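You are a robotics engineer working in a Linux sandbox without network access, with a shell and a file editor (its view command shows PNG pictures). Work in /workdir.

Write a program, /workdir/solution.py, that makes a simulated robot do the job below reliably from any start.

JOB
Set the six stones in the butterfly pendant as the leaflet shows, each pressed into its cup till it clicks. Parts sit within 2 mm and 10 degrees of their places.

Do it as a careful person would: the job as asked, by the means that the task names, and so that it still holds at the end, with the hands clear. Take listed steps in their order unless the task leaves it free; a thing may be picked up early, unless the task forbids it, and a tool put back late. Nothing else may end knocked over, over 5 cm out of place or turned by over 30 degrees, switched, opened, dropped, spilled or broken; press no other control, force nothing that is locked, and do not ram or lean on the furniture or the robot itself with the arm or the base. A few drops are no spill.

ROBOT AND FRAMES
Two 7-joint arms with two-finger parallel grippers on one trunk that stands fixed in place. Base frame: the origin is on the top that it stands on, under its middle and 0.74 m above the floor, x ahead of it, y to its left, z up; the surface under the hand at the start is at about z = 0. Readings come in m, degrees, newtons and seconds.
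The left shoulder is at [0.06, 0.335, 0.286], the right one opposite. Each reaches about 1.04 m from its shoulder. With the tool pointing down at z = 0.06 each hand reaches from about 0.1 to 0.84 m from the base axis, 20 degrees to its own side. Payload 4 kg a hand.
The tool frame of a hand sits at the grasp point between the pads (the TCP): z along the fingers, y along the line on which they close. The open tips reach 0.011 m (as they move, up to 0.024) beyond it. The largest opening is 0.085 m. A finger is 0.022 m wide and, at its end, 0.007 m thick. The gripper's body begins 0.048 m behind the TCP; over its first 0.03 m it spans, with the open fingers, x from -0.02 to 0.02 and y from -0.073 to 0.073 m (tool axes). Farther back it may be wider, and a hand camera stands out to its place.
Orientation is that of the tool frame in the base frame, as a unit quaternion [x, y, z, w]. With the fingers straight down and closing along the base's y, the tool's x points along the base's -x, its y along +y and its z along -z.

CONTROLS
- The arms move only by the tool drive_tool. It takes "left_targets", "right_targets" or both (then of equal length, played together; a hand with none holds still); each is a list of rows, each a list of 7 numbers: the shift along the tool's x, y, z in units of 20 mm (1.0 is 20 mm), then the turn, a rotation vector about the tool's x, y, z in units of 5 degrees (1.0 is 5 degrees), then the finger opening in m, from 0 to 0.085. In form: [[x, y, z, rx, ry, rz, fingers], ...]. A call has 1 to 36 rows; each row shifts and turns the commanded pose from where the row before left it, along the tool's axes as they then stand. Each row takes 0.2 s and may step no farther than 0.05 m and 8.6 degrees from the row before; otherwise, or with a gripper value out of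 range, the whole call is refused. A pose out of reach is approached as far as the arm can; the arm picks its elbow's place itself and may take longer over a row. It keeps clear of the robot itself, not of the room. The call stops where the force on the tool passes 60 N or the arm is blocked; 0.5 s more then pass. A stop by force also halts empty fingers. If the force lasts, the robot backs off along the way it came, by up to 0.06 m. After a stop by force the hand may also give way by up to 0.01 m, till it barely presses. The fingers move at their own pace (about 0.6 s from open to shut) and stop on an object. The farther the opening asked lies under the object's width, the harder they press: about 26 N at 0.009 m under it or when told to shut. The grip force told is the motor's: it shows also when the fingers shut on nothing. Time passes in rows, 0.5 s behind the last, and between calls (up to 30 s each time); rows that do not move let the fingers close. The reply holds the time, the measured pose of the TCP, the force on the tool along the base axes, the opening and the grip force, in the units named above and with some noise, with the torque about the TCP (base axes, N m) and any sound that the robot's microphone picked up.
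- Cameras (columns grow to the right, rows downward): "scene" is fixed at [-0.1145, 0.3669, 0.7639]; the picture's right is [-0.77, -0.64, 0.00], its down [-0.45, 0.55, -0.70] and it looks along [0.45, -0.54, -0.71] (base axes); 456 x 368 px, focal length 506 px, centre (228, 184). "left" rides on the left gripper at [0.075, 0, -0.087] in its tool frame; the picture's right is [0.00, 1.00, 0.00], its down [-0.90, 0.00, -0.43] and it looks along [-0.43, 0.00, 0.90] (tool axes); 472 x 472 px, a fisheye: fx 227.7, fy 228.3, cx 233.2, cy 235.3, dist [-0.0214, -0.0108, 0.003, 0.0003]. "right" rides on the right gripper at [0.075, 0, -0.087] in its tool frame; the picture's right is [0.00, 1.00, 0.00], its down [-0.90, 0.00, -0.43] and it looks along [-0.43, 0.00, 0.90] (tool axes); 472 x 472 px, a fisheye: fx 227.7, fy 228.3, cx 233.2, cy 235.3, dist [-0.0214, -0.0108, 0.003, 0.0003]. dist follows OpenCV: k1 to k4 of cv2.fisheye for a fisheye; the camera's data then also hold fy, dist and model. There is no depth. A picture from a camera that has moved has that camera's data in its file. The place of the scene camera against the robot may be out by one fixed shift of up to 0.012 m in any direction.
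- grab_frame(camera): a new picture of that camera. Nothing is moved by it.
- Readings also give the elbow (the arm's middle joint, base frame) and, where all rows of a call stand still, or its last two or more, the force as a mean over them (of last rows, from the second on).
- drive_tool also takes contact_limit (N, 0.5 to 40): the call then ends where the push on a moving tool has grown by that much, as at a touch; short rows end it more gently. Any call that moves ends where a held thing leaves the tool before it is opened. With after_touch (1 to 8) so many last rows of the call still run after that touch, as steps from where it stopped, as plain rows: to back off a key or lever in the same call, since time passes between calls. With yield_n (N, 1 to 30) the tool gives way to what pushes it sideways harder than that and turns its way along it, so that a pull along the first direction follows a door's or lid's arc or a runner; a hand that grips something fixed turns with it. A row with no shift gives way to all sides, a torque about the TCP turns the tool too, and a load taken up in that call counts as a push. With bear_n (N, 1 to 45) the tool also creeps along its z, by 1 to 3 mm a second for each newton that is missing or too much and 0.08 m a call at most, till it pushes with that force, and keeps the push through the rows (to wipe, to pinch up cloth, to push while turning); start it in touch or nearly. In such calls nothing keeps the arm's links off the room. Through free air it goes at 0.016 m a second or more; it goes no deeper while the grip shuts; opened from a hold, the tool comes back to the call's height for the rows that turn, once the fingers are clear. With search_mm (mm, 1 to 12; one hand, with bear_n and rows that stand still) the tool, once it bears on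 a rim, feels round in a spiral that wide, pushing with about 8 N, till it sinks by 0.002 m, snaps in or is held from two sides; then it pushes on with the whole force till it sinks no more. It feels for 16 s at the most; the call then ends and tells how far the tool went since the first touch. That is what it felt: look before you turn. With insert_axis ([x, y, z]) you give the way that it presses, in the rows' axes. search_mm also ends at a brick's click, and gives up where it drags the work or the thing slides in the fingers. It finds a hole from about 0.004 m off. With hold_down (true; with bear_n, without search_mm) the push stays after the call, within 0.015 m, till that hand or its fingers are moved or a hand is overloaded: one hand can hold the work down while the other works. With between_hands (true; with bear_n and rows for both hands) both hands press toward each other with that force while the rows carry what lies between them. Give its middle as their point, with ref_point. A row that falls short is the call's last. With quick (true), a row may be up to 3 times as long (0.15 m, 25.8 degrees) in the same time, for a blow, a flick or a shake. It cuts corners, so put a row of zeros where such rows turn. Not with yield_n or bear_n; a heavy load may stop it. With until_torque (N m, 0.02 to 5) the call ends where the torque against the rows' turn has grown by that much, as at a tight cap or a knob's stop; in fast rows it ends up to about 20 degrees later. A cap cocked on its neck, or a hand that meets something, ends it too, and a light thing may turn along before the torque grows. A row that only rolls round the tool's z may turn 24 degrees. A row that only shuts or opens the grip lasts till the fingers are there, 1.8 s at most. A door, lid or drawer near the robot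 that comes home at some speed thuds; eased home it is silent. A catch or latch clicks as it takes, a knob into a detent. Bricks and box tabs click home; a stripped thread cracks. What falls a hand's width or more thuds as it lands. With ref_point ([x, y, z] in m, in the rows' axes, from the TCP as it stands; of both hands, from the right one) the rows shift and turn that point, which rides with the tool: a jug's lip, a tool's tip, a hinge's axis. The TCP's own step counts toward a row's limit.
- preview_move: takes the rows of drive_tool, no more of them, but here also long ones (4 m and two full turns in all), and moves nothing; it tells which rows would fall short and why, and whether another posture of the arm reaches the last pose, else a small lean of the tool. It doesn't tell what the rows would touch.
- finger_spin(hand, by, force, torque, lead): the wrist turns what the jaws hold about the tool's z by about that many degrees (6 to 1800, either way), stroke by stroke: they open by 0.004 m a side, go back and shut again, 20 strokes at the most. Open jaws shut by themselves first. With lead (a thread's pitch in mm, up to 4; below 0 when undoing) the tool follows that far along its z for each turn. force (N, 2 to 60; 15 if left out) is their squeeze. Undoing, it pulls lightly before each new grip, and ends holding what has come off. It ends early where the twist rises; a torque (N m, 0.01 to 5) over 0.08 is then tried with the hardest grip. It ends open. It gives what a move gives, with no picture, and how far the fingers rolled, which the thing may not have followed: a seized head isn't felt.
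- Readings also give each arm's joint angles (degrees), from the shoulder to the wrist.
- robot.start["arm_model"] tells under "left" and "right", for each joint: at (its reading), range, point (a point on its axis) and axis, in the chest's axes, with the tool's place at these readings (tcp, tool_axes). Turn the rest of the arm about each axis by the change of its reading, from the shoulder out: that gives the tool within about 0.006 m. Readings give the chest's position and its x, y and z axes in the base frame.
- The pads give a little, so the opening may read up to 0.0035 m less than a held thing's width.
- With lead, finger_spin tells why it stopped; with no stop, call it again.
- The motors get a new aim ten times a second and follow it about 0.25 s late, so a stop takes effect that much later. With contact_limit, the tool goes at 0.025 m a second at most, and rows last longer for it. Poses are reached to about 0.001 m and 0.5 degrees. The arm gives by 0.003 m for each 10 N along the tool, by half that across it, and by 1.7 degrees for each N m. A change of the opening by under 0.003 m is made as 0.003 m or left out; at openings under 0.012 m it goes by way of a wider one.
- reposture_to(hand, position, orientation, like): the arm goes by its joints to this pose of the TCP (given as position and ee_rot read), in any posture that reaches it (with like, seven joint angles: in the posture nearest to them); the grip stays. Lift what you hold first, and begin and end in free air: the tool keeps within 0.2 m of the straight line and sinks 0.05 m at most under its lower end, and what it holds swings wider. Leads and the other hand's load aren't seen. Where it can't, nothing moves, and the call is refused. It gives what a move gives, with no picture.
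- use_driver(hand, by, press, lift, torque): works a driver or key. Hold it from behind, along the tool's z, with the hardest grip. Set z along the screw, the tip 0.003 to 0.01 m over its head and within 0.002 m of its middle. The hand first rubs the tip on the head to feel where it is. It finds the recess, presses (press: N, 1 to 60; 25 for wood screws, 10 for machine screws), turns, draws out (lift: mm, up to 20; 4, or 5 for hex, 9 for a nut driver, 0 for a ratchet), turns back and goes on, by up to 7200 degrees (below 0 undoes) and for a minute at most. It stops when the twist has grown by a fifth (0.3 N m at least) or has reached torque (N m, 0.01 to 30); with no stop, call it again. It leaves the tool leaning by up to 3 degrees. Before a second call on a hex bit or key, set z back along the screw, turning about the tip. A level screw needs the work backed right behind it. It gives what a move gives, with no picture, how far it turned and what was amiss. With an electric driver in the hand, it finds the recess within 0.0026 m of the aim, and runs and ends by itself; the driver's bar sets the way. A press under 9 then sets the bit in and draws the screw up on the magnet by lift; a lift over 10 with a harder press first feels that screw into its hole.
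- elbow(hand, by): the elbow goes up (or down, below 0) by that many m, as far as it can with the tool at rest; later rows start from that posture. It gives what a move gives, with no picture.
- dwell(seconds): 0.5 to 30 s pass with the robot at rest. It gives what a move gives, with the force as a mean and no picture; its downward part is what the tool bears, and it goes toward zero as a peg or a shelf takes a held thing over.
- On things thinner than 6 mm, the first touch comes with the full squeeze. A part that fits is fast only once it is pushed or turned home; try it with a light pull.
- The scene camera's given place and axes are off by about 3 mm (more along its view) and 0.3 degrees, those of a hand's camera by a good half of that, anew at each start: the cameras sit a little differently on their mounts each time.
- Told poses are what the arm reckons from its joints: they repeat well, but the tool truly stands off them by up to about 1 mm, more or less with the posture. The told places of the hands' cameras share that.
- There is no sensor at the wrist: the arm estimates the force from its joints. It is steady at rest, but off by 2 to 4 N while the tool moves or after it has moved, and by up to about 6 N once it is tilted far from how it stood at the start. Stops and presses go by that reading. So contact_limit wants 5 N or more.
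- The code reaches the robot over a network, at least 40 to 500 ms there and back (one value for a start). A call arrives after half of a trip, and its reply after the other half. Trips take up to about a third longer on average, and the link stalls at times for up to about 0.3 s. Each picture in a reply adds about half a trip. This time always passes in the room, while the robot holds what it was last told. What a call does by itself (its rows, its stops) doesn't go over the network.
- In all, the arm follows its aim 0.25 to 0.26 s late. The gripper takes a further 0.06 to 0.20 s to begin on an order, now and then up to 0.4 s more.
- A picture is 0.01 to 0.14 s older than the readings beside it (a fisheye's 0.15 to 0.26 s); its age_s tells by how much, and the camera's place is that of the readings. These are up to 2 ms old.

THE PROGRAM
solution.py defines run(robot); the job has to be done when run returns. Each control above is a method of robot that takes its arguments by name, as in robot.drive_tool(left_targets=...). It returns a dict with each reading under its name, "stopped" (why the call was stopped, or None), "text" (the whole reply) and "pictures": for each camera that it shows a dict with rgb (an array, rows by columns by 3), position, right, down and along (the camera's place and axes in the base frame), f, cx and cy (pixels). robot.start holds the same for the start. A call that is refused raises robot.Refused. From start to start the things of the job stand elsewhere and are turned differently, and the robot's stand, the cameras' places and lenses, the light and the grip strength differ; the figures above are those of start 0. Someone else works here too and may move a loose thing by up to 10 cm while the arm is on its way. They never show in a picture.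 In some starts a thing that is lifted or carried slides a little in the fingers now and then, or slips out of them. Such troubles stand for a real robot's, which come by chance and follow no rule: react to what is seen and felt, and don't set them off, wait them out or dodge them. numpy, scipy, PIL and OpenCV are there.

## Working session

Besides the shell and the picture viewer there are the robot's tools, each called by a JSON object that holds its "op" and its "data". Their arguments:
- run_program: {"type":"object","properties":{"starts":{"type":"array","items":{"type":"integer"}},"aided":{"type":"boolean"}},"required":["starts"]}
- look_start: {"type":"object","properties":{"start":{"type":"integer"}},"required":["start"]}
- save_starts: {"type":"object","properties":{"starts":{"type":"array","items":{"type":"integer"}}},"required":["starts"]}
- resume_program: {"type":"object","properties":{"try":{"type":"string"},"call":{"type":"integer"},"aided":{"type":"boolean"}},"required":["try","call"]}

Start 0 reads:
t: 0.0
left_position: [0.3449, 0.1502, 0.2958]
left_ee_rot: [0.0, 1.0, 0.0, 0.0]
left_force: [0.0, 0.0, 0.0]
left_torque: [0.0, 0.0, 0.0]
left_width: 0.085
left_finger_force: 0.0
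left_joint angles: [4.6, 7.0, -30.8, 102.3, 3.8, 71.7, 143.6]
left_elbow: [0.1089, 0.3322, 0.7041]
right_position: [0.47, -0.2719, 0.2398]
right_ee_rot: [-0.001, 1.0, 0.0, 0.0]
right_force: [0.0, 0.0, 0.0]
right_torque: [0.0, 0.0, 0.0]
right_width: 0.085
right_finger_force: 0.1
right_joint angles: [-34.8, 33.4, -67.3, 96.1, 32.2, 72.6, 140.8]
right_elbow: [0.2411, -0.4671, 0.64]
chest position: [-0.0, 0.0001, 0.2858]
chest axes: [[1.0, 0.0004, 0.0], [-0.0004, 1.0, 0.0], [0.0, 0.0, 1.0]]
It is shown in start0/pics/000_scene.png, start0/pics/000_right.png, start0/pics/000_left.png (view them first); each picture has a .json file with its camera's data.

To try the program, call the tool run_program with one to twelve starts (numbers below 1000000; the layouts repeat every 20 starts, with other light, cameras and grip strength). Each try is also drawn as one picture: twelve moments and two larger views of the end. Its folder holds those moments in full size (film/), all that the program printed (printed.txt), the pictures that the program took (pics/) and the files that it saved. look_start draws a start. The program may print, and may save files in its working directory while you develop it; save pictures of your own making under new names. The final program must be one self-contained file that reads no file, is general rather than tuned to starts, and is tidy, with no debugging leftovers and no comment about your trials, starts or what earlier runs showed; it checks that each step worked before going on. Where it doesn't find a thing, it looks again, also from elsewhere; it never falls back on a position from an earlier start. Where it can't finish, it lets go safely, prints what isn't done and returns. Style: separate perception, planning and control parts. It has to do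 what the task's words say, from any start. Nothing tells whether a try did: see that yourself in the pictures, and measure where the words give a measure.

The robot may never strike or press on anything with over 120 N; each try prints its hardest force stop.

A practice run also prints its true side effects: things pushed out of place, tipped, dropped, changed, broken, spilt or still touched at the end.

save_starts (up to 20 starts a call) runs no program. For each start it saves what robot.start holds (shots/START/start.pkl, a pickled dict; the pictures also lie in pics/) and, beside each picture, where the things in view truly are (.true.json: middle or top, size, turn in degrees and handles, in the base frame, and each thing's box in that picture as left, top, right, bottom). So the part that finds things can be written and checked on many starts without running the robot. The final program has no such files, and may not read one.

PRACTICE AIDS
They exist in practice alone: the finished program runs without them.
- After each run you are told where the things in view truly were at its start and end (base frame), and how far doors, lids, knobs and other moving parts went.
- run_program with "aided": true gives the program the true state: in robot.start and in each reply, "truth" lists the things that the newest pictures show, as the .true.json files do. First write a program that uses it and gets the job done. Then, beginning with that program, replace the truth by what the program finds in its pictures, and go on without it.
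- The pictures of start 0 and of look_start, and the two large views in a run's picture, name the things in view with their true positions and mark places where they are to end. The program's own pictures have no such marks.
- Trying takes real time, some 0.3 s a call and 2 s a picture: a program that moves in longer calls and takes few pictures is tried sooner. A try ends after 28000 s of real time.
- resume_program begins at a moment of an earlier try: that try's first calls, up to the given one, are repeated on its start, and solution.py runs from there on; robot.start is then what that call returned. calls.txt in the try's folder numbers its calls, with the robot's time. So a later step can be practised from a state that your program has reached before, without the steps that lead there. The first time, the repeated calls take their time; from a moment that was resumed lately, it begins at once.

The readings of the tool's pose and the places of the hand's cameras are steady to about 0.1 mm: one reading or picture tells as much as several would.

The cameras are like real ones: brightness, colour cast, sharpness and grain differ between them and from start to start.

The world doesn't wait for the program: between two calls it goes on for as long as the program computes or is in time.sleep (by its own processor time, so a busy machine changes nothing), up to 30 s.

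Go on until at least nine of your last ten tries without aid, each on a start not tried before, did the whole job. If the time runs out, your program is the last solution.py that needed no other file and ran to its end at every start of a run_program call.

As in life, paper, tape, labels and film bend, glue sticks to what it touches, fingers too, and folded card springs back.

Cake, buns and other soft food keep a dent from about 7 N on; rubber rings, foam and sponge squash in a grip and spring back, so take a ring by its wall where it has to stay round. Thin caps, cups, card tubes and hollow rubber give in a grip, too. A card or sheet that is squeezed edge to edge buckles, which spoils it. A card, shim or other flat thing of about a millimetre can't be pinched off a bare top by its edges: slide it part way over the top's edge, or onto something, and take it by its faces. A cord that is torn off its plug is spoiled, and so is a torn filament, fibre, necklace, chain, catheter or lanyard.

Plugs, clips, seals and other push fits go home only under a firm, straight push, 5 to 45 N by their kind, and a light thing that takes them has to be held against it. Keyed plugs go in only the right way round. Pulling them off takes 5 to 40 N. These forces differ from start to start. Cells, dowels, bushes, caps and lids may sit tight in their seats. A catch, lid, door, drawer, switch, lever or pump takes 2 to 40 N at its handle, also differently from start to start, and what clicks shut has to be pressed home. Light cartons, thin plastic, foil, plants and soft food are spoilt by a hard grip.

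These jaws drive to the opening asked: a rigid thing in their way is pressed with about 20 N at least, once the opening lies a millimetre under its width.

```bash
cd /workdir; ls -laR . | head -50; cat start0/pics/*.json
```

```text
.:
total 16
drwxr-xr-x  4 agent agent 4096 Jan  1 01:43 .
drwxr-xr-x 22 root  root  4096 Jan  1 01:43 ..
drwxr-xr-x  2 agent agent 4096 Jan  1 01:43 pics
drwxr-xr-x  3 agent agent 4096 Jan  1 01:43 start0

./pics:
total 8
drwxr-xr-x 2 agent agent 4096 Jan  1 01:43 .
drwxr-xr-x 4 agent agent 4096 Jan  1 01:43 ..

./start0:
total 12
drwxr-xr-x 3 agent agent 4096 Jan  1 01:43 .
drwxr-xr-x 4 agent agent 4096 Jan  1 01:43 ..
drwxr-xr-x 2 agent agent 4096 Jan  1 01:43 pics

./start0/pics:
total 904
drwxr-xr-x 2 agent agent   4096 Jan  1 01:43 .
drwxr-xr-x 3 agent agent   4096 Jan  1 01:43 ..
-rw-r--r-- 1 agent agent    272 Jan  1  1970 000_left.json
-rw-r--r-- 1 agent agent 287465 Jan  1  1970 000_left.png
-rw-r--r-- 1 agent agent    272 Jan  1  1970 000_right.json
-rw-r--r-- 1 agent agent 320414 Jan  1  1970 000_right.png
-rw-r--r-- 1 agent agent    195 Jan  1  1970 000_scene.json
-rw-r--r-- 1 agent agent 289247 Jan  1  1970 000_scene.png
{"position": [0.2694, 0.1498, 0.3819], "right": [-0.0005, 1.0, 0.0022], "down": [0.9032, -0.0005, 0.4293], "along": [0.4293, 0.0023, -0.9032], "f": 227.7, "cx": 233.2, "cy": 235.3, "fy": 228.3, "dist": [-0.0214, -0.0108, 0.003, 0.0003], "model": "fisheye", "age_s": 0.224}{"position": [0.3951, -0.2726, 0.3269], "right": [-0.0015, 1.0, 0.0009], "down": [0.9032, 0.0009, 0.4293], "along": [0.4293, 0.0015, -0.9032], "f": 227.7, "cx": 233.2, "cy": 235.3, "fy": 228.3, "dist": [-0.0214, -0.0108, 0.003, 0.0003], "model": "fisheye", "age_s": 0.201}{"position": [-0.1145, 0.3669, 0.7639], "right": [-0.77, -0.638, 0.0], "down":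 [-0.4537, 0.5475, -0.7032], "along": [0.4486, -0.5415, -0.711], "f": 505.5, "cx": 228.0, "cy": 184.0, "age_s": 0.02}
```

View /workdir/start0/pics/000_scene.png

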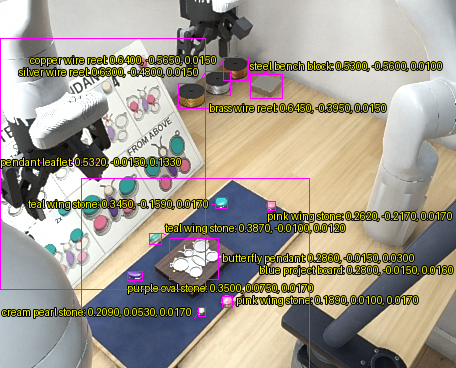

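View /workdir/start0/pics/000_right.png

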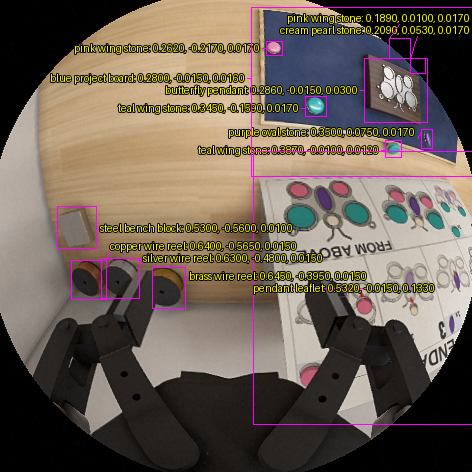

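View /workdir/start0/pics/000_left.png

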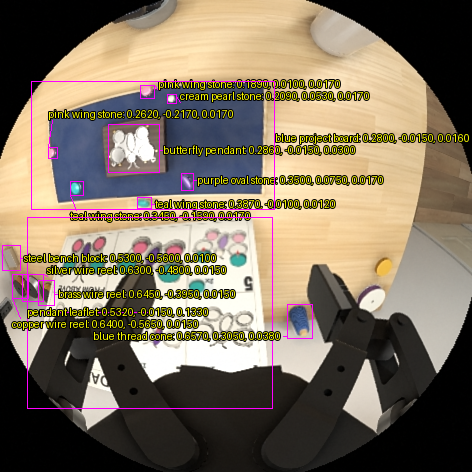

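{"op": "save_starts", "data": {"starts": [0,1,2,3,4,5,6,7,8,9,10,11,12,13,14,15,16,17,18,19]}}

```text
shots/0: start.pkl, pics/000_scene.true.json, pics/000_right.true.json, pics/000_left.true.json
shots/1: start.pkl, pics/000_scene.true.json, pics/000_right.true.json, pics/000_left.true.json
shots/2: start.pkl, pics/000_scene.true.json, pics/000_right.true.json, pics/000_left.true.json
shots/3: start.pkl, pics/000_scene.true.json, pics/000_right.true.json, pics/000_left.true.json
shots/4: start.pkl, pics/000_scene.true.json, pics/000_right.true.json, pics/000_left.true.json
shots/5: start.pkl, pics/000_scene.true.json, pics/000_right.true.json, pics/000_left.true.json
shots/6: start.pkl, pics/000_scene.true.json, pics/000_right.true.json, pics/000_left.true.json
shots/7: start.pkl, pics/000_scene.true.json, pics/000_right.true.json, pics/000_left.true.json
shots/8: start.pkl, pics/000_scene.true.json, pics/000_right.true.json, pics/000_left.true.json
shots/9: start.pkl, pics/000_scene.true.json, pics/000_right.true.json, pics/000_left.true.json
shots/10: start.pkl, pics/000_scene.true.json, pics/000_right.true.json, pics/000_left.true.json
shots/11: start.pkl, pics/000_scene.true.json, pics/000_right.true.json, pics/000_left.true.json
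shots/12: start.pkl, pics/000_scene.true.json, pics/000_right.true.json, pics/000_left.true.json
shots/13: start.pkl, pics/000_scene.true.json, pics/000_right.true.json, pics/000_left.true.json
shots/14: start.pkl, pics/000_scene.true.json, pics/000_right.true.json, pics/000_left.true.json
shots/15: start.pkl, pics/000_scene.true.json, pics/000_right.true.json, pics/000_left.true.json
shots/16: start.pkl, pics/000_scene.true.json, pics/000_right.true.json, pics/000_left.true.json
shots/17: start.pkl, pics/000_scene.true.json, pics/000_right.true.json, pics/000_left.true.json
shots/18: start.pkl, pics/000_scene.true.json, pics/000_right.true.json, pics/000_left.true.json
shots/19: start.pkl, pics/000_scene.true.json, pics/000_right.true.json, pics/000_left.true.json
```

```bash
cd /workdir; ls -R shots | head -40; nproc; free -g; python3 -c "import cv2,scipy,numpy;print(cv2.__version__,scipy.__version__,numpy.__version__)"; pip list 2>/dev/null
```

```text
shots:
0
1
10
11
12
13
14
15
16
17
18
19
2
3
4
5
6
7
8
9

shots/0:
pics
start.pkl

shots/0/pics:
000_left.json
000_left.png
000_left.true.json
000_right.json
000_right.png
000_right.true.json
000_scene.json
000_scene.png
000_scene.true.json

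shots/1:
pics
start.pkl
2
               total        used        free      shared  buff/cache   available
Mem:               3           0           3           0           0           3
Swap:              0           0           0
4.12.0 1.16.1 2.3.5
```

```bash
cd /workdir; cat shots/0/pics/000_scene.true.json; echo; python3 -c "
import pickle
d=pickle.load(open('shots/0/start.pkl','rb'))
for k,v in d.items():
    if k=='pictures':
        for c,p in v.items(): print(c,{a:(b if a!='rgb' else b.shape) for a,b in p.items()})
    else: print(k,repr(v))
"
```

```text
{"time_s": 0.0, "things": [{"name": "purple oval stone", "centre": [0.35, 0.075, 0.017], "size": [0.012, 0.028, 0.011], "yaw": -61.0, "tilt": 0, "foot_top_z": [0.011, 0.022], "box": [127, 271, 142, 280]}, {"name": "cream pearl stone", "centre": [0.209, 0.053, 0.017], "size": [0.012, 0.012, 0.011], "yaw": 77.0, "tilt": 0, "foot_top_z": [0.011, 0.022], "box": [198, 307, 205, 316]}, {"name": "teal wing stone", "centre": [0.345, -0.159, 0.017], "size": [0.024, 0.024, 0.011], "yaw": 178.0, "tilt": 0, "foot_top_z": [0.011, 0.022], "box": [215, 197, 227, 208]}, {"name": "teal wing stone", "centre": [0.387, -0.01, 0.012], "size": [0.024, 0.024, 0.011], "yaw": 82.0, "tilt": 47, "foot_top_z": [-0.002, 0.026], "box": [149, 233, 161, 244]}, {"name": "pink wing stone", "centre": [0.189, 0.01, 0.017], "size": [0.018, 0.018, 0.011], "yaw": 8.0, "tilt": 0, "foot_top_z": [0.011, 0.022], "box": [222, 296, 232, 307]}, {"name": "pink wing stone", "centre": [0.262, -0.217, 0.017], "size": [0.018, 0.018, 0.011], "yaw": 93.0, "tilt": 0, "foot_top_z": [0.011, 0.022], "box": [267, 201, 275, 210]}, {"name": "pendant leaflet", "centre": [0.532, -0.015, 0.133], "size": [0.42, 0.193, 0.265], "yaw": -84.0, "tilt": 0, "foot_top_z": [0.0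, 0.265], "box": [0, 38, 205, 289]}, {"name": "brass wire reel", "centre": [0.645, -0.395, 0.015], "size": [0.068, 0.068, 0.03], "yaw": 90.0, "tilt": 0, "foot_top_z": [0.0, 0.03], "box": [178, 83, 205, 108]}, {"name": "butterfly pendant", "centre": [0.286, -0.015, 0.03], "size": [0.084, 0.07, 0.006], "yaw": -90.0, "tilt": 0, "foot_top_z": [0.027, 0.033], "box": [169, 238, 218, 279]}, {"name": "blue project board", "centre": [0.28, -0.015, 0.016], "size": [0.44, 0.2, 0.031], "yaw": -90.0, "tilt": 0, "foot_top_z": [0.0, 0.031], "box": [81, 178, 309, 368]}, {"name": "silver wire reel", "centre": [0.63, -0.48, 0.015], "size": [0.068, 0.068, 0.03], "yaw": 90.0, "tilt": 0, "foot_top_z": [0.0, 0.03], "box": [205, 71, 230, 95]}, {"name": "steel bench block", "centre": [0.53, -0.56, 0.01], "size": [0.063, 0.063, 0.019], "yaw": 98.0, "tilt": 0, "foot_top_z": [0.0, 0.019], "box": [250, 74, 282, 98]}, {"name": "copper wire reel", "centre": [0.64, -0.565, 0.015], "size": [0.068, 0.068, 0.03], "yaw": 90.0, "tilt": 0, "foot_top_z": [0.0, 0.03], "box": [223, 57, 248, 80]}, {"name": "blue thread cone", "centre": [0.657, 0.305, 0.038], "size": [0.044, 0.044, 0.076], "yaw": 90.0, "tilt": 0, "foot_top_z": [0.0, 0.076]}]}
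stopped None
text 't: 0.0\nleft_position: [0.3449, 0.1502, 0.2958]\nleft_ee_rot: [0.0, 1.0, 0.0, 0.0]\nleft_force: [0.0, 0.0, 0.0]\nleft_torque: [0.0, 0.0, 0.0]\nleft_width: 0.085\nleft_finger_force: 0.0\nleft_joint angles: [4.6, 7.0, -30.8, 102.3, 3.8, 71.7, 143.6]\nleft_elbow: [0.1089, 0.3322, 0.7041]\nright_position: [0.47, -0.2719, 0.2398]\nright_ee_rot: [-0.001, 1.0, 0.0, 0.0]\nright_force: [0.0, 0.0, 0.0]\nright_torque: [0.0, 0.0, 0.0]\nright_width: 0.085\nright_finger_force: 0.1\nright_joint angles: [-34.8, 33.4, -67.3, 96.1, 32.2, 72.6, 140.8]\nright_elbow: [0.2411, -0.4671, 0.64]\nchest position: [-0.0, 0.0001, 0.2858]\nchest axes: [[1.0, 0.0004, 0.0], [-0.0004, 1.0, 0.0], [0.0, 0.0, 1.0]]'
t 0.0
left_position [0.3449, 0.1502, 0.2958]
left_ee_rot [0.0, 1.0, 0.0, 0.0]
left_force [0.0, 0.0, 0.0]
left_torque [0.0, 0.0, 0.0]
left_width 0.085
left_finger_force 0.0
left_joint angles [4.6, 7.0, -30.8, 102.3, 3.8, 71.7, 143.6]
left_elbow [0.1089, 0.3322, 0.7041]
right_position [0.47, -0.2719, 0.2398]
right_ee_rot [-0.001, 1.0, 0.0, 0.0]
right_force [0.0, 0.0, 0.0]
right_torque [0.0, 0.0, 0.0]
right_width 0.085
right_finger_force 0.1
right_joint angles [-34.8, 33.4, -67.3, 96.1, 32.2, 72.6, 140.8]
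right_elbow [0.2411, -0.4671, 0.64]
chest position [-0.0, 0.0001, 0.2858]
chest axes [[1.0, 0.0004, 0.0], [-0.0004, 1.0, 0.0], [0.0, 0.0, 1.0]]
scene {'position': array([-0.1145,  0.3669,  0.7639]), 'right': array([-0.77 , -0.638,  0.   ]), 'down': array([-0.4537,  0.5475, -0.7032]), 'along': array([ 0.4486, -0.5415, -0.711 ]), 'f': 505.5, 'cx': 228.0, 'cy': 184.0, 'age_s': 0.02, 'rgb': (368, 456, 3)}
right {'position': array([ 0.3951, -0.2726,  0.3269]), 'right': array([-1.5e-03,  1.0e+00,  9.0e-04]), 'down': array([9.032e-01, 9.000e-04, 4.293e-01]), 'along': array([ 0.4293,  0.0015, -0.9032]), 'f': 227.7, 'cx': 233.2, 'cy': 235.3, 'fy': 228.3, 'dist': array([-0.0214, -0.0108,  0.003 ,  0.0003]), 'model': 'fisheye', 'age_s': 0.201, 'rgb': (472, 472, 3)}
left {'position': array([0.2694, 0.1498, 0.3819]), 'right': array([-5.0e-04,  1.0e+00,  2.2e-03]), 'down': array([ 9.032e-01, -5.000e-04,  4.293e-01]), 'along': array([ 0.4293,  0.0023, -0.9032]), 'f': 227.7, 'cx': 233.2, 'cy': 235.3, 'fy': 228.3, 'dist': array([-0.0214, -0.0108,  0.003 ,  0.0003]), 'model': 'fisheye', 'age_s': 0.224, 'rgb': (472, 472, 3)}
arm_model {'left': {'at': [4.56, 7.04, -30.82, 102.34, 3.81, 71.69, 143.58], 'range': [[-175.0, 175.0], [-126.0, 126.0], [-175.0, 175.0], [2.0, 145.0], [-175.0, 175.0], [-117.0, 117.0], [-175.0, 175.0]], 'point': [[0.06, 0.33, -0.1283], [0.0604, 0.3354, 0.0], [0.0867, 0.3397, 0.2088], [0.1087, 0.3324, 0.418], [0.2643, 0.2099, 0.3528], [0.3451, 0.1501, 0.3194], [0.3449, 0.1501, 0.1519]], 'axis': [[0.0, 0.0, -1.0], [0.0795, 0.9968, 0.0], [0.1223, -0.0098, 0.9925], [0.5752, 0.8156, -0.0628], [0.764, -0.563, -0.3151], [0.5933, 0.805, 0.0003], [-0.0006, 0.0008, -1.0]], 'slides': [False, False, False, False, False, False, False], 'tcp': [0.3448, 0.1502, 0.0099], 'tool_axes':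 [[-1.0, -0.0005, 0.0006], [-0.0005, 1.0, 0.0008], [-0.0006, 0.0008, -1.0]]}, 'right': {'at': [-34.78, 33.38, -67.32, 96.1, 32.15, 72.61, 140.78], 'range': [[-175.0, 175.0], [-126.0, 126.0], [-175.0, 175.0], [2.0, 145.0], [-175.0, 175.0], [-117.0, 117.0], [-175.0, 175.0]], 'point': [[0.06, -0.33, -0.1283], [0.0569, -0.3344, 0.0], [0.1484, -0.4057, 0.1757], [0.2408, -0.4669, 0.3546], [0.392, -0.3361, 0.2954], [0.4701, -0.272, 0.2637], [0.4699, -0.2719, 0.0962]], 'axis': [[0.0, 0.0, 1.0], [0.5705, 0.8213, 0.0], [-0.4519, 0.3138, -0.8351], [-0.4129, 0.7562, 0.5076], [-0.7383, -0.6043, 0.2996], [-0.6334, 0.7738, -0.0001], [0.0005, 0.0006, 1.0]], 'slides': [False, False, False, False, False, False, False], 'tcp': [0.4699, -0.272, -0.0458], 'tool_axes': [[-1.0, -0.0015, 0.0005], [-0.0015, 1.0, -0.0006], [-0.0005, -0.0006, -1.0]]}}
```

```bash
cd /workdir; mkdir -p v; cat > mont.py <<'E'
import sys,cv2,numpy as np
def mont(ims,cols,out,scale=1):
    ims=[cv2.imread(i) if isinstance(i,str) else i for i in ims]
    ims=[cv2.resize(i,None,fx=scale,fy=scale,interpolation=cv2.INTER_CUBIC) for i in ims]
    h=max(i.shape[0] for i in ims);w=max(i.shape[1] for i in ims)
    rows=(len(ims)+cols-1)//cols
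    o=np.zeros((rows*h,cols*w,3),np.uint8)
    for k,i in enumerate(ims):
        if i.ndim==2:i=cv2.cvtColor(i,cv2.COLOR_GRAY2BGR)
        o[k//cols*h:k//cols*h+i.shape[0],k%cols*w:k%cols*w+i.shape[1]]=i
    cv2.imwrite(out,o)
if __name__=='__main__':
    mont(sys.argv[4:],int(sys.argv[2]),sys.argv[1],float(sys.argv[3]))
E
python3 mont.py v/a.png 4 1 $(for i in 0 1 2 3 4 5 6 7 8 9 10 11; do echo shots/$i/pics/000_scene.png; done)
python3 mont.py v/b.png 1 3 shots/0/pics/000_scene.png
```

```text
(no output)
```

View /workdir/v/a.png

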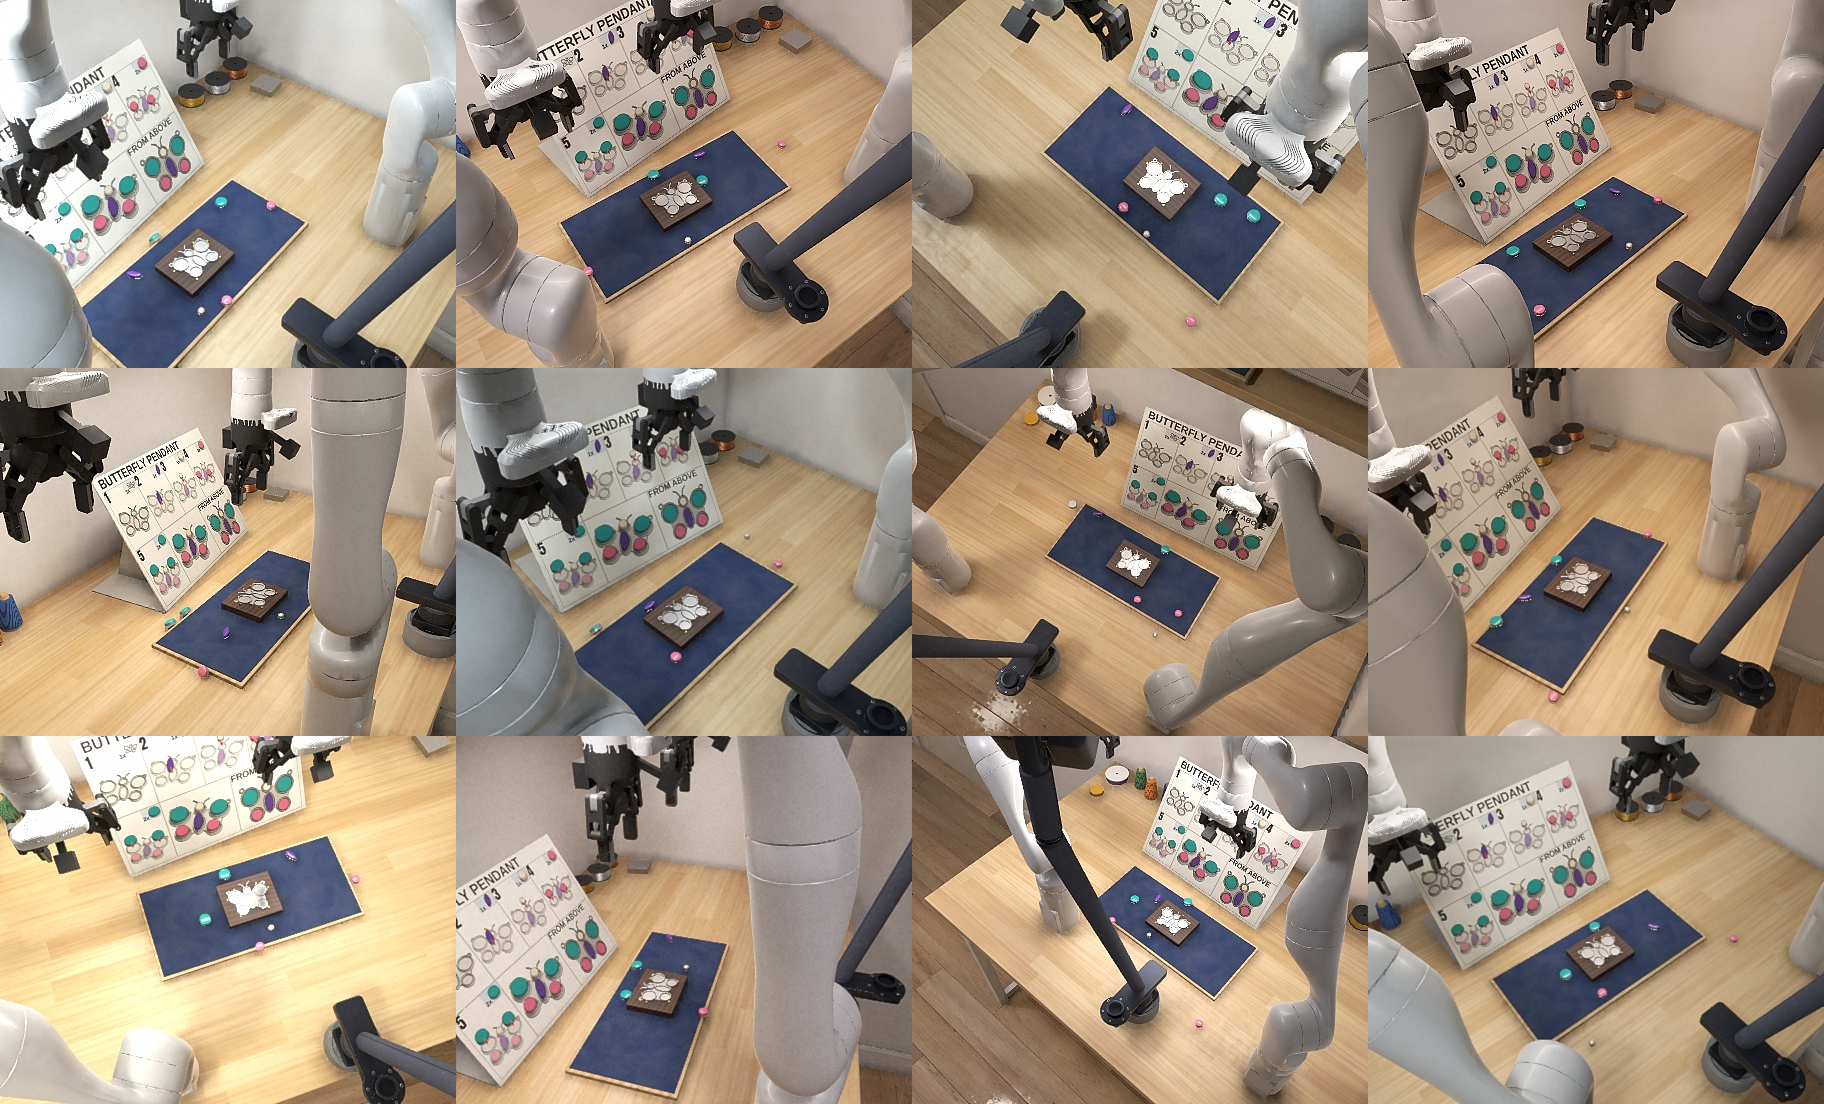

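View /workdir/v/b.png

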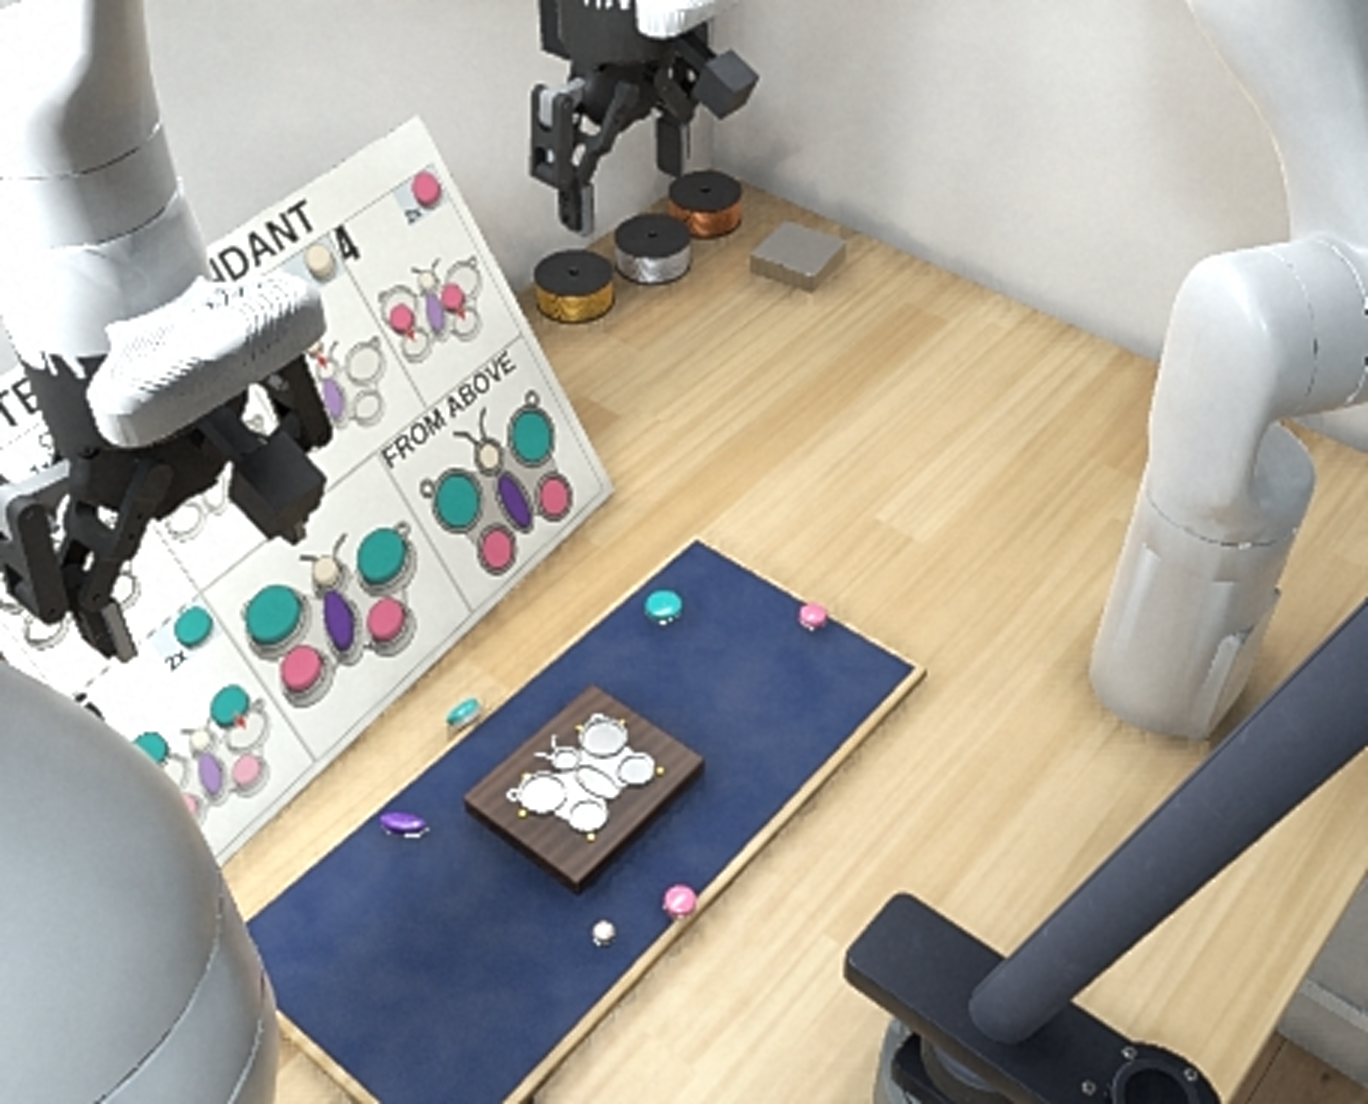

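```bash
cd /workdir; python3 -c "
import json,pickle
for s in range(20):
    T={}
    d=pickle.load(open(f'shots/{s}/start.pkl','rb'))
    for c in ['scene','left','right']:
        for t in json.load(open(f'shots/{s}/pics/000_{c}.true.json'))['things']:
            T[(t['name'],tuple(t['centre']))]=t
    print('---',s,d['left_position'],d['right_position'],d['left_ee_rot'],d['right_ee_rot'],d['chest position'])
    for k,t in sorted(T.items()):
        if any(w in t['name'] for w in ['stone','pendant','board']):
            print('  ',t['name'][:12].ljust(12),t['centre'],t['yaw'],t['tilt'],t['foot_top_z'], t['size'] if s<2 else '')
"
```

```text
--- 0 [0.3449, 0.1502, 0.2958] [0.47, -0.2719, 0.2398] [0.0, 1.0, 0.0, 0.0] [-0.001, 1.0, 0.0, 0.0] [-0.0, 0.0001, 0.2858]
   blue project [0.28, -0.015, 0.016] -90.0 0 [0.0, 0.031] [0.44, 0.2, 0.031]
   butterfly pe [0.286, -0.015, 0.03] -90.0 0 [0.027, 0.033] [0.084, 0.07, 0.006]
   cream pearl  [0.209, 0.053, 0.017] 77.0 0 [0.011, 0.022] [0.012, 0.012, 0.011]
   pendant leaf [0.532, -0.015, 0.133] -84.0 0 [0.0, 0.265] [0.42, 0.193, 0.265]
   pink wing st [0.189, 0.01, 0.017] 8.0 0 [0.011, 0.022] [0.018, 0.018, 0.011]
   pink wing st [0.262, -0.217, 0.017] 93.0 0 [0.011, 0.022] [0.018, 0.018, 0.011]
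   purple oval  [0.35, 0.075, 0.017] -61.0 0 [0.011, 0.022] [0.012, 0.028, 0.011]
   teal wing st [0.345, -0.159, 0.017] 178.0 0 [0.011, 0.022] [0.024, 0.024, 0.011]
   teal wing st [0.387, -0.01, 0.012] 82.0 47 [-0.002, 0.026] [0.024, 0.024, 0.011]
--- 1 [0.296, 0.2321, 0.2817] [0.3709, -0.0618, 0.24] [0.0, 1.0, 0.0, 0.0] [0.0, 1.0, 0.0, 0.0] [-0.0, -0.0002, 0.2858]
   blue project [0.23, 0.035, 0.016] -90.0 0 [0.0, 0.031] [0.44, 0.2, 0.031]
   butterfly pe [0.236, 0.035, 0.03] -90.0 0 [0.027, 0.033] [0.084, 0.07, 0.006]
   cream pearl  [0.147, 0.066, 0.017] 3.0 0 [0.011, 0.022] [0.012, 0.012, 0.011]
   pendant leaf [0.473, -0.017, 0.133] -82.0 0 [0.0, 0.265] [0.42, 0.193, 0.265]
   pink wing st [0.197, 0.253, 0.017] 111.0 0 [0.011, 0.022] [0.018, 0.018, 0.011]
   pink wing st [0.232, -0.247, 0.006] -127.0 0 [0.0, 0.011] [0.018, 0.018, 0.011]
   purple oval  [0.303, -0.072, 0.017] -10.0 0 [0.011, 0.022] [0.012, 0.028, 0.011]
   teal wing st [0.245, -0.037, 0.017] -144.0 0 [0.011, 0.022] [0.024, 0.024, 0.011]
   teal wing st [0.315, 0.038, 0.017] 91.0 0 [0.011, 0.022] [0.024, 0.024, 0.011]
--- 2 [0.3291, 0.1817, 0.3705] [0.3638, -0.0958, 0.3256] [-0.002, 1.0, -0.002, 0.0] [-0.001, 1.0, 0.0, 0.0] [0.0001, 0.0001, 0.2858]
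   blue project [0.33, 0.035, 0.016] -90.0 0 [0.0, 0.031] 
   butterfly pe [0.336, 0.035, 0.03] -90.0 0 [0.027, 0.033] 
   cream pearl  [0.243, -0.006, 0.017] -177.0 0 [0.011, 0.022] 
   pendant leaf [0.566, 0.027, 0.133] -88.0 0 [0.0, 0.265] 
   pink wing st [0.178, -0.165, 0.006] 7.0 0 [0.0, 0.011] 
   pink wing st [0.253, 0.059, 0.017] -98.0 0 [0.011, 0.022] 
   purple oval  [0.406, 0.185, 0.017] 88.0 0 [0.011, 0.022] 
   teal wing st [0.382, -0.068, 0.017] 33.0 0 [0.011, 0.022] 
   teal wing st [0.398, -0.133, 0.017] -158.0 0 [0.011, 0.022] 
--- 3 [0.4427, 0.1246, 0.2398] [0.3277, -0.185, 0.3196] [0.0, 1.0, 0.0, 0.0] [0.0, 1.0, 0.0, 0.0] [-0.0, 0.0001, 0.2857]
   blue project [0.28, -0.015, 0.016] -90.0 0 [0.0, 0.031] 
   butterfly pe [0.286, -0.015, 0.03] -90.0 0 [0.027, 0.033] 
   cream pearl  [0.202, -0.076, 0.017] -104.0 0 [0.011, 0.022] 
   pendant leaf [0.531, -0.104, 0.133] -82.0 0 [0.0, 0.265] 
   pink wing st [0.211, 0.134, 0.017] 139.0 0 [0.011, 0.022] 
   pink wing st [0.247, -0.222, 0.017] -135.0 0 [0.011, 0.022] 
   purple oval  [0.329, -0.182, 0.017] -75.0 0 [0.011, 0.022] 
   teal wing st [0.344, 0.077, 0.017] 58.0 0 [0.011, 0.022] 
   teal wing st [0.353, -0.104, 0.017] 137.0 0 [0.011, 0.022] 
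--- 4 [0.3641, 0.5106, 0.3671] [0.3724, 0.0525, 0.2396] [0.0, 1.0, 0.0, 0.0] [-0.001, 1.0, 0.0, 0.0] [-0.0001, 0.0, 0.2859]
   blue project [0.33, 0.085, 0.016] -90.0 0 [0.0, 0.031] 
   butterfly pe [0.336, 0.085, 0.03] -90.0 0 [0.027, 0.033] 
   cream pearl  [0.264, 0.105, 0.017] -81.0 0 [0.011, 0.022] 
   pendant leaf [0.597, 0.011, 0.133] -83.0 0 [0.0, 0.265] 
   pink wing st [0.195, -0.121, 0.006] -146.0 0 [0.0, 0.011] 
   pink wing st [0.305, 0.313, 0.01] 71.0 54 [-0.002, 0.022] 
   purple oval  [0.325, 0.209, 0.017] 21.0 0 [0.011, 0.022] 
   teal wing st [0.438, 0.19, 0.012] 54.0 39 [-0.004, 0.027] 
   teal wing st [0.44, 0.236, 0.011] 178.0 35 [-0.001, 0.023] 
--- 5 [0.3058, 0.218, 0.3296] [0.4386, -0.1382, 0.2401] [0.0, 1.0, 0.0, 0.0] [0.0, 1.0, 0.0, 0.001] [0.0001, 0.0, 0.2858]
   blue project [0.28, -0.015, 0.016] -90.0 0 [0.0, 0.031] 
   butterfly pe [0.286, -0.015, 0.03] -90.0 0 [0.027, 0.033] 
   cream pearl  [0.347, -0.288, 0.006] 75.0 0 [0.0, 0.011] 
   pendant leaf [0.537, -0.095, 0.133] -97.0 0 [0.0, 0.265] 
   pink wing st [0.235, 0.06, 0.017] -117.0 0 [0.011, 0.022] 
   pink wing st [0.245, -0.26, 0.006] 76.0 0 [0.0, 0.011] 
   purple oval  [0.349, 0.008, 0.017] 2.0 0 [0.011, 0.022] 
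   teal wing st [0.354, 0.192, 0.017] -80.0 0 [0.011, 0.022] 
   teal wing st [0.386, 0.109, 0.013] 115.0 55 [-0.004, 0.03] 
--- 6 [0.4387, 0.1373, 0.2844] [0.4766, -0.2609, 0.2609] [-0.001, 1.0, 0.0, 0.0] [-0.001, 1.0, 0.001, 0.0] [-0.0, -0.0, 0.2857]
   blue project [0.33, -0.065, 0.016] -90.0 0 [0.0, 0.031] 
   butterfly pe [0.336, -0.065, 0.03] -90.0 0 [0.027, 0.033] 
   cream pearl  [0.203, -0.213, 0.006] -90.0 90 [-0.001, 0.013] 
   pendant leaf [0.581, -0.138, 0.133] -87.0 0 [0.0, 0.265] 
   pink wing st [0.256, -0.127, 0.017] -54.0 0 [0.011, 0.022] 
   pink wing st [0.279, -0.236, 0.017] -66.0 0 [0.011, 0.022] 
   purple oval  [0.412, 0.099, 0.017] -150.0 0 [0.011, 0.022] 
   teal project [0.58, 0.14, 0.692] -90.0 0 [0.68, 0.703] 
   teal wing st [0.403, 0.181, 0.006] 59.0 180 [0.0, 0.011] 
   teal wing st [0.416, -0.116, 0.017] -123.0 0 [0.011, 0.022] 
--- 7 [0.4414, 0.1275, 0.2397] [0.4636, -0.2826, 0.2942] [0.0, 1.0, 0.0, 0.0] [0.0, 1.0, 0.0, -0.001] [-0.0001, 0.0, 0.2859]
   blue project [0.28, -0.115, 0.016] -90.0 0 [0.0, 0.031] 
   butterfly pe [0.286, -0.115, 0.03] -90.0 0 [0.027, 0.033] 
   cream pearl  [0.171, -0.112, 0.006] -145.0 0 [0.0, 0.011] 
   pendant leaf [0.548, -0.112, 0.133] -86.0 0 [0.0, 0.265] 
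   pink wing st [0.192, 0.117, 0.006] 176.0 0 [0.0, 0.011] 
   pink wing st [0.229, -0.328, 0.017] -86.0 0 [0.011, 0.022] 
   purple oval  [0.357, -0.029, 0.017] -53.0 0 [0.011, 0.022] 
   teal wing st [0.363, -0.152, 0.017] -156.0 0 [0.011, 0.022] 
   teal wing st [0.368, 0.045, 0.017] 10.0 0 [0.011, 0.022] 
--- 8 [0.4135, 0.3521, 0.2759] [0.4592, -0.0288, 0.24] [0.0, 1.0, 0.0, 0.0] [0.0, 1.0, 0.001, 0.0] [0.0001, -0.0001, 0.2859]
   blue project [0.33, 0.085, 0.016] -90.0 0 [0.0, 0.031] 
   butterfly pe [0.336, 0.085, 0.03] -90.0 0 [0.027, 0.033] 
   cream pearl  [0.263, 0.063, 0.017] -84.0 0 [0.011, 0.022] 
   pendant leaf [0.583, 0.106, 0.133] -84.0 0 [0.0, 0.265] 
   pink wing st [0.233, 0.098, 0.017] 115.0 0 [0.011, 0.022] 
   pink wing st [0.31, -0.148, 0.006] -71.0 0 [0.0, 0.011] 
   purple oval  [0.402, -0.034, 0.017] 120.0 0 [0.011, 0.022] 
   teal wing st [0.323, 0.185, 0.017] -59.0 0 [0.011, 0.022] 
   teal wing st [0.406, 0.115, 0.017] -61.0 0 [0.011, 0.022] 
--- 9 [0.3602, 0.1089, 0.3699] [0.3448, -0.1502, 0.3695] [0.0, 1.0, 0.0, 0.0] [0.0, 1.0, 0.0, 0.0] [0.0001, 0.0002, 0.2857]
   blue project [0.33, 0.035, 0.016] -90.0 0 [0.0, 0.031] 
   butterfly pe [0.336, 0.035, 0.03] -90.0 0 [0.027, 0.033] 
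   cream pearl  [0.302, -0.058, 0.017] -9.0 0 [0.011, 0.022] 
   pendant leaf [0.595, 0.094, 0.133] -95.0 0 [0.0, 0.265] 
   pink wing st [0.156, -0.144, 0.006] -57.0 0 [0.0, 0.011] 
   pink wing st [0.234, 0.063, 0.017] 3.0 0 [0.011, 0.022] 
   purple oval  [0.372, -0.157, 0.017] -139.0 0 [0.011, 0.022] 
   teal wing st [0.395, 0.059, 0.017] -121.0 0 [0.011, 0.022] 
   teal wing st [0.409, -0.037, 0.017] 132.0 0 [0.011, 0.022] 
--- 10 [0.3896, 0.4914, 0.2927] [0.373, 0.0519, 0.2399] [-0.001, 1.0, 0.001, 0.001] [0.0, 1.0, 0.0, 0.001] [0.0001, -0.0001, 0.2858]
   blue project [0.23, 0.085, 0.016] -90.0 0 [0.0, 0.031] 
   butterfly pe [0.236, 0.085, 0.03] -90.0 0 [0.027, 0.033] 
   cream pearl  [0.164, 0.108, 0.017] 62.0 0 [0.011, 0.022] 
   pendant leaf [0.476, 0.113, 0.133] -92.0 0 [0.0, 0.265] 
   pink wing st [0.058, -0.143, 0.006] -166.0 0 [0.0, 0.011] 
   pink wing st [0.134, 0.214, 0.017] -109.0 0 [0.011, 0.022] 
   purple oval  [0.272, 0.168, 0.017] -79.0 0 [0.011, 0.022] 
   teal wing st [0.228, 0.215, 0.017] -177.0 0 [0.011, 0.022] 
   teal wing st [0.319, 0.098, 0.017] -67.0 0 [0.011, 0.022] 
--- 11 [0.5429, 0.3019, 0.2402] [0.3659, -0.0862, 0.3394] [-0.001, 1.0, -0.001, 0.0] [-0.001, 1.0, 0.002, 0.001] [0.0001, -0.0, 0.2857]
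   blue project [0.33, 0.035, 0.016] -90.0 0 [0.0, 0.031] 
   butterfly pe [0.336, 0.035, 0.03] -90.0 0 [0.027, 0.033] 
   cream pearl  [0.187, 0.171, 0.006] -177.0 0 [0.0, 0.011] 
   pendant leaf [0.593, 0.082, 0.133] -87.0 0 [0.0, 0.265] 
   pink wing st [0.192, -0.231, 0.006] -177.0 0 [0.0, 0.011] 
   pink wing st [0.255, 0.093, 0.017] -8.0 0 [0.011, 0.022] 
   purple oval  [0.321, -0.105, 0.017] -54.0 0 [0.011, 0.022] 
   teal wing st [0.336, 0.125, 0.017] -18.0 0 [0.011, 0.022] 
   teal wing st [0.402, -0.001, 0.017] 73.0 0 [0.011, 0.022] 
--- 12 [0.3753, 0.0272, 0.2665] [0.5515, -0.4526, 0.2405] [0.0, 1.0, 0.0, 0.0] [0.001, 1.0, 0.001, 0.001] [-0.0001, -0.0001, 0.2857]
   blue project [0.28, -0.065, 0.016] -90.0 0 [0.0, 0.031] 
   butterfly pe [0.286, -0.065, 0.03] -90.0 0 [0.027, 0.033] 
   cream pearl  [0.206, 0.012, 0.017] 120.0 0 [0.011, 0.022] 
   pendant leaf [0.535, -0.085, 0.133] -87.0 0 [0.0, 0.265] 
   pink wing st [0.211, -0.063, 0.017] -32.0 0 [0.011, 0.022] 
   pink wing st [0.242, -0.253, 0.017] -43.0 0 [0.011, 0.022] 
   purple oval  [0.284, -0.169, 0.017] -170.0 0 [0.011, 0.022] 
   teal wing st [0.309, 0.01, 0.017] -60.0 0 [0.011, 0.022] 
   teal wing st [0.386, -0.064, 0.013] -103.0 53 [-0.003, 0.028] 
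--- 13 [0.3996, 0.3684, 0.2703] [0.369, -0.072, 0.2398] [-0.001, 1.0, 0.0, 0.001] [0.0, 1.0, 0.001, -0.001] [-0.0001, -0.0001, 0.2859]
   blue project [0.23, 0.085, 0.016] -90.0 0 [0.0, 0.031] 
   butterfly pe [0.236, 0.085, 0.03] -90.0 0 [0.027, 0.033] 
   cream pearl  [0.141, 0.175, 0.017] 151.0 0 [0.011, 0.022] 
   pendant leaf [0.492, 0.083, 0.133] -99.0 0 [0.0, 0.265] 
   pink wing st [0.149, -0.088, 0.017] 153.0 0 [0.011, 0.022] 
   pink wing st [0.163, 0.106, 0.017] -38.0 0 [0.011, 0.022] 
   purple oval  [0.343, 0.175, 0.006] -83.0 90 [-0.001, 0.013] 
   teal wing st [0.296, 0.1, 0.017] -10.0 0 [0.011, 0.022] 
   teal wing st [0.308, -0.038, 0.017] 136.0 0 [0.011, 0.022] 
--- 14 [0.3633, 0.0994, 0.353] [0.3698, -0.272, 0.3527] [0.0, 1.0, 0.0, 0.0] [-0.001, 1.0, 0.0, -0.001] [0.0001, -0.0, 0.2858]
   blue project [0.33, -0.065, 0.016] -90.0 0 [0.0, 0.031] 
   butterfly pe [0.336, -0.065, 0.03] -90.0 0 [0.027, 0.033] 
   cream pearl  [0.22, -0.115, 0.006] -87.0 0 [0.0, 0.011] 
   pendant leaf [0.597, -0.079, 0.133] -82.0 0 [0.0, 0.265] 
   pink wing st [0.302, -0.248, 0.017] -112.0 0 [0.011, 0.022] 
   pink wing st [0.309, -0.199, 0.017] -164.0 0 [0.011, 0.022] 
   purple oval  [0.404, -0.109, 0.017] -57.0 0 [0.011, 0.022] 
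   teal wing st [0.421, 0.054, 0.017] 81.0 0 [0.011, 0.022] 
   teal wing st [0.436, -0.056, 0.012] -112.0 53 [-0.004, 0.029] 
--- 15 [0.3755, -0.0238, 0.2397] [0.2773, -0.255, 0.3657] [0.0, 1.0, 0.001, 0.0] [-0.001, 1.0, 0.0, 0.001] [-0.0, 0.0001, 0.2859]
   blue project [0.23, -0.065, 0.016] -90.0 0 [0.0, 0.031] 
   butterfly pe [0.236, -0.065, 0.03] -90.0 0 [0.027, 0.033] 
   cream pearl  [0.155, -0.078, 0.017] -90.0 0 [0.011, 0.022] 
   pendant leaf [0.476, -0.041, 0.133] -83.0 0 [0.0, 0.265] 
   pink wing st [0.121, 0.046, 0.01] -135.0 60 [-0.004, 0.024] 
   pink wing st [0.153, -0.27, 0.017] -175.0 0 [0.011, 0.022] 
   purple oval  [0.316, -0.103, 0.017] 147.0 0 [0.011, 0.022] 
   teal wing st [0.254, 0.108, 0.017] 46.0 0 [0.011, 0.022] 
   teal wing st [0.289, -0.267, 0.017] -159.0 0 [0.011, 0.022] 
--- 16 [0.4469, 0.1089, 0.2402] [0.4858, -0.2426, 0.2398] [0.0, 1.0, 0.0, 0.001] [-0.001, 1.0, 0.0, 0.0] [0.0, 0.0001, 0.2858]
   blue project [0.28, 0.035, 0.016] -90.0 0 [0.0, 0.031] 
   butterfly pe [0.286, 0.035, 0.03] -90.0 0 [0.027, 0.033] 
   cream pearl  [0.216, 0.002, 0.017] 127.0 0 [0.011, 0.022] 
   pendant leaf [0.541, -0.022, 0.133] -91.0 0 [0.0, 0.265] 
   pink wing st [0.193, 0.066, 0.017] 128.0 0 [0.011, 0.022] 
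   pink wing st [0.283, -0.24, 0.006] 15.0 0 [0.0, 0.011] 
   purple oval  [0.298, -0.184, 0.017] 105.0 0 [0.011, 0.022] 
   teal wing st [0.351, -0.01, 0.017] 145.0 0 [0.011, 0.022] 
   teal wing st [0.388, -0.066, 0.012] 165.0 41 [-0.002, 0.025] 
--- 17 [0.307, 0.3429, 0.3647] [0.3767, -0.007, 0.2402] [-0.002, 1.0, 0.0, 0.001] [0.0, 1.0, 0.001, 0.001] [-0.0001, -0.0001, 0.2857]
   blue project [0.28, 0.035, 0.016] -90.0 0 [0.0, 0.031] 
   butterfly pe [0.286, 0.035, 0.03] -90.0 0 [0.027, 0.033] 
   cream pearl  [0.169, -0.08, 0.006] -128.0 0 [0.0, 0.011] 
   pendant leaf [0.541, 0.1, 0.133] -86.0 0 [0.0, 0.265] 
   pink wing st [0.199, 0.041, 0.017] 129.0 0 [0.011, 0.022] 
   pink wing st [0.277, -0.162, 0.017] 32.0 0 [0.011, 0.022] 
   purple oval  [0.307, 0.246, 0.017] -94.0 0 [0.011, 0.022] 
   teal wing st [0.379, 0.083, 0.017] 171.0 0 [0.011, 0.022] 
   teal wing st [0.406, 0.147, 0.006] 141.0 180 [0.0, 0.011] 
--- 18 [0.5024, 0.3237, 0.2398] [0.4408, -0.1306, 0.2737] [0.0, 1.0, 0.0, 0.0] [-0.001, 1.0, 0.0, 0.001] [-0.0001, 0.0001, 0.2857]
   blue project [0.28, -0.015, 0.016] -90.0 0 [0.0, 0.031] 
   butterfly pe [0.286, -0.015, 0.03] -90.0 0 [0.027, 0.033] 
   cream pearl  [0.153, -0.075, 0.006] 99.0 90 [-0.002, 0.014] 
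   pendant leaf [0.544, -0.071, 0.133] -83.0 0 [0.0, 0.265] 
   pink wing st [0.183, 0.152, 0.017] -24.0 0 [0.011, 0.022] 
   pink wing st [0.193, -0.224, 0.017] -53.0 0 [0.011, 0.022] 
   purple oval  [0.375, 0.173, 0.017] -41.0 0 [0.011, 0.022] 
   teal wing st [0.291, -0.099, 0.017] 0.0 0 [0.011, 0.022] 
   teal wing st [0.375, -0.187, 0.017] 18.0 0 [0.011, 0.022] 
--- 19 [0.3108, 0.2124, 0.3483] [0.3708, -0.06, 0.2693] [0.0, 1.0, 0.0, 0.001] [-0.003, 1.0, -0.001, 0.0] [-0.0, -0.0001, 0.2858]
   blue project [0.28, 0.035, 0.016] -90.0 0 [0.0, 0.031] 
   butterfly pe [0.286, 0.035, 0.03] -90.0 0 [0.027, 0.033] 
   cream pearl  [0.203, 0.147, 0.017] -117.0 0 [0.011, 0.022] 
   pendant leaf [0.523, -0.07, 0.133] -93.0 0 [0.0, 0.265] 
   pink wing st [0.173, -0.217, 0.006] -95.0 0 [0.0, 0.011] 
   pink wing st [0.184, 0.263, 0.01] 138.0 55 [-0.003, 0.024] 
   purple oval  [0.31, -0.134, 0.017] -39.0 0 [0.011, 0.022] 
   teal wing st [0.361, 0.142, 0.017] -33.0 0 [0.011, 0.022] 
   teal wing st [0.389, 0.214, 0.011] -99.0 37 [-0.002, 0.024] 
```

{"op": "look_start", "data": {"start": 4}}

```text
t: 0.0
left_position: [0.3641, 0.5106, 0.3671]
left_ee_rot: [0.0, 1.0, 0.0, 0.0]
left_force: [0.0, 0.0, 0.0]
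left_torque: [0.0, 0.0, 0.0]
left_width: 0.0853
left_finger_force: 0.1
left_joint angles: [-6.8, 5.3, 27.0, 90.3, -2.4, 85.0, -146.0]
left_elbow: [0.1008, 0.341, 0.705]
right_position: [0.3724, 0.0525, 0.2396]
right_ee_rot: [-0.001, 1.0, 0.0, 0.0]
right_force: [0.0, 0.0, 0.0]
right_torque: [0.0, 0.0, 0.0]
right_width: 0.0853
right_finger_force: 0.1
right_joint angles: [50.5, 28.2, -0.2, 81.8, 0.1, 70.1, 129.4]
right_elbow: [0.1908, -0.1801, 0.6568]
chest position: [-0.0001, 0.0, 0.2859]
chest axes: [[1.0, 0.0004, 0.0], [-0.0004, 1.0, 0.0], [0.0, 0.0, 1.0]]
pictures: runs/002_start4/pics/000_scene.png, runs/002_start4/pics/000_right.png, runs/002_start4/pics/000_left.png
```

```bash
cd /workdir; python3 mont.py v/a.png 2 2 shots/4/pics/000_right.png shots/6/pics/000_right.png shots/13/pics/000_right.png shots/17/pics/000_right.png; python3 mont.py v/b.png 3 1.4 runs/002_start4/pics/000_*.png
```

```text
(no output)
```

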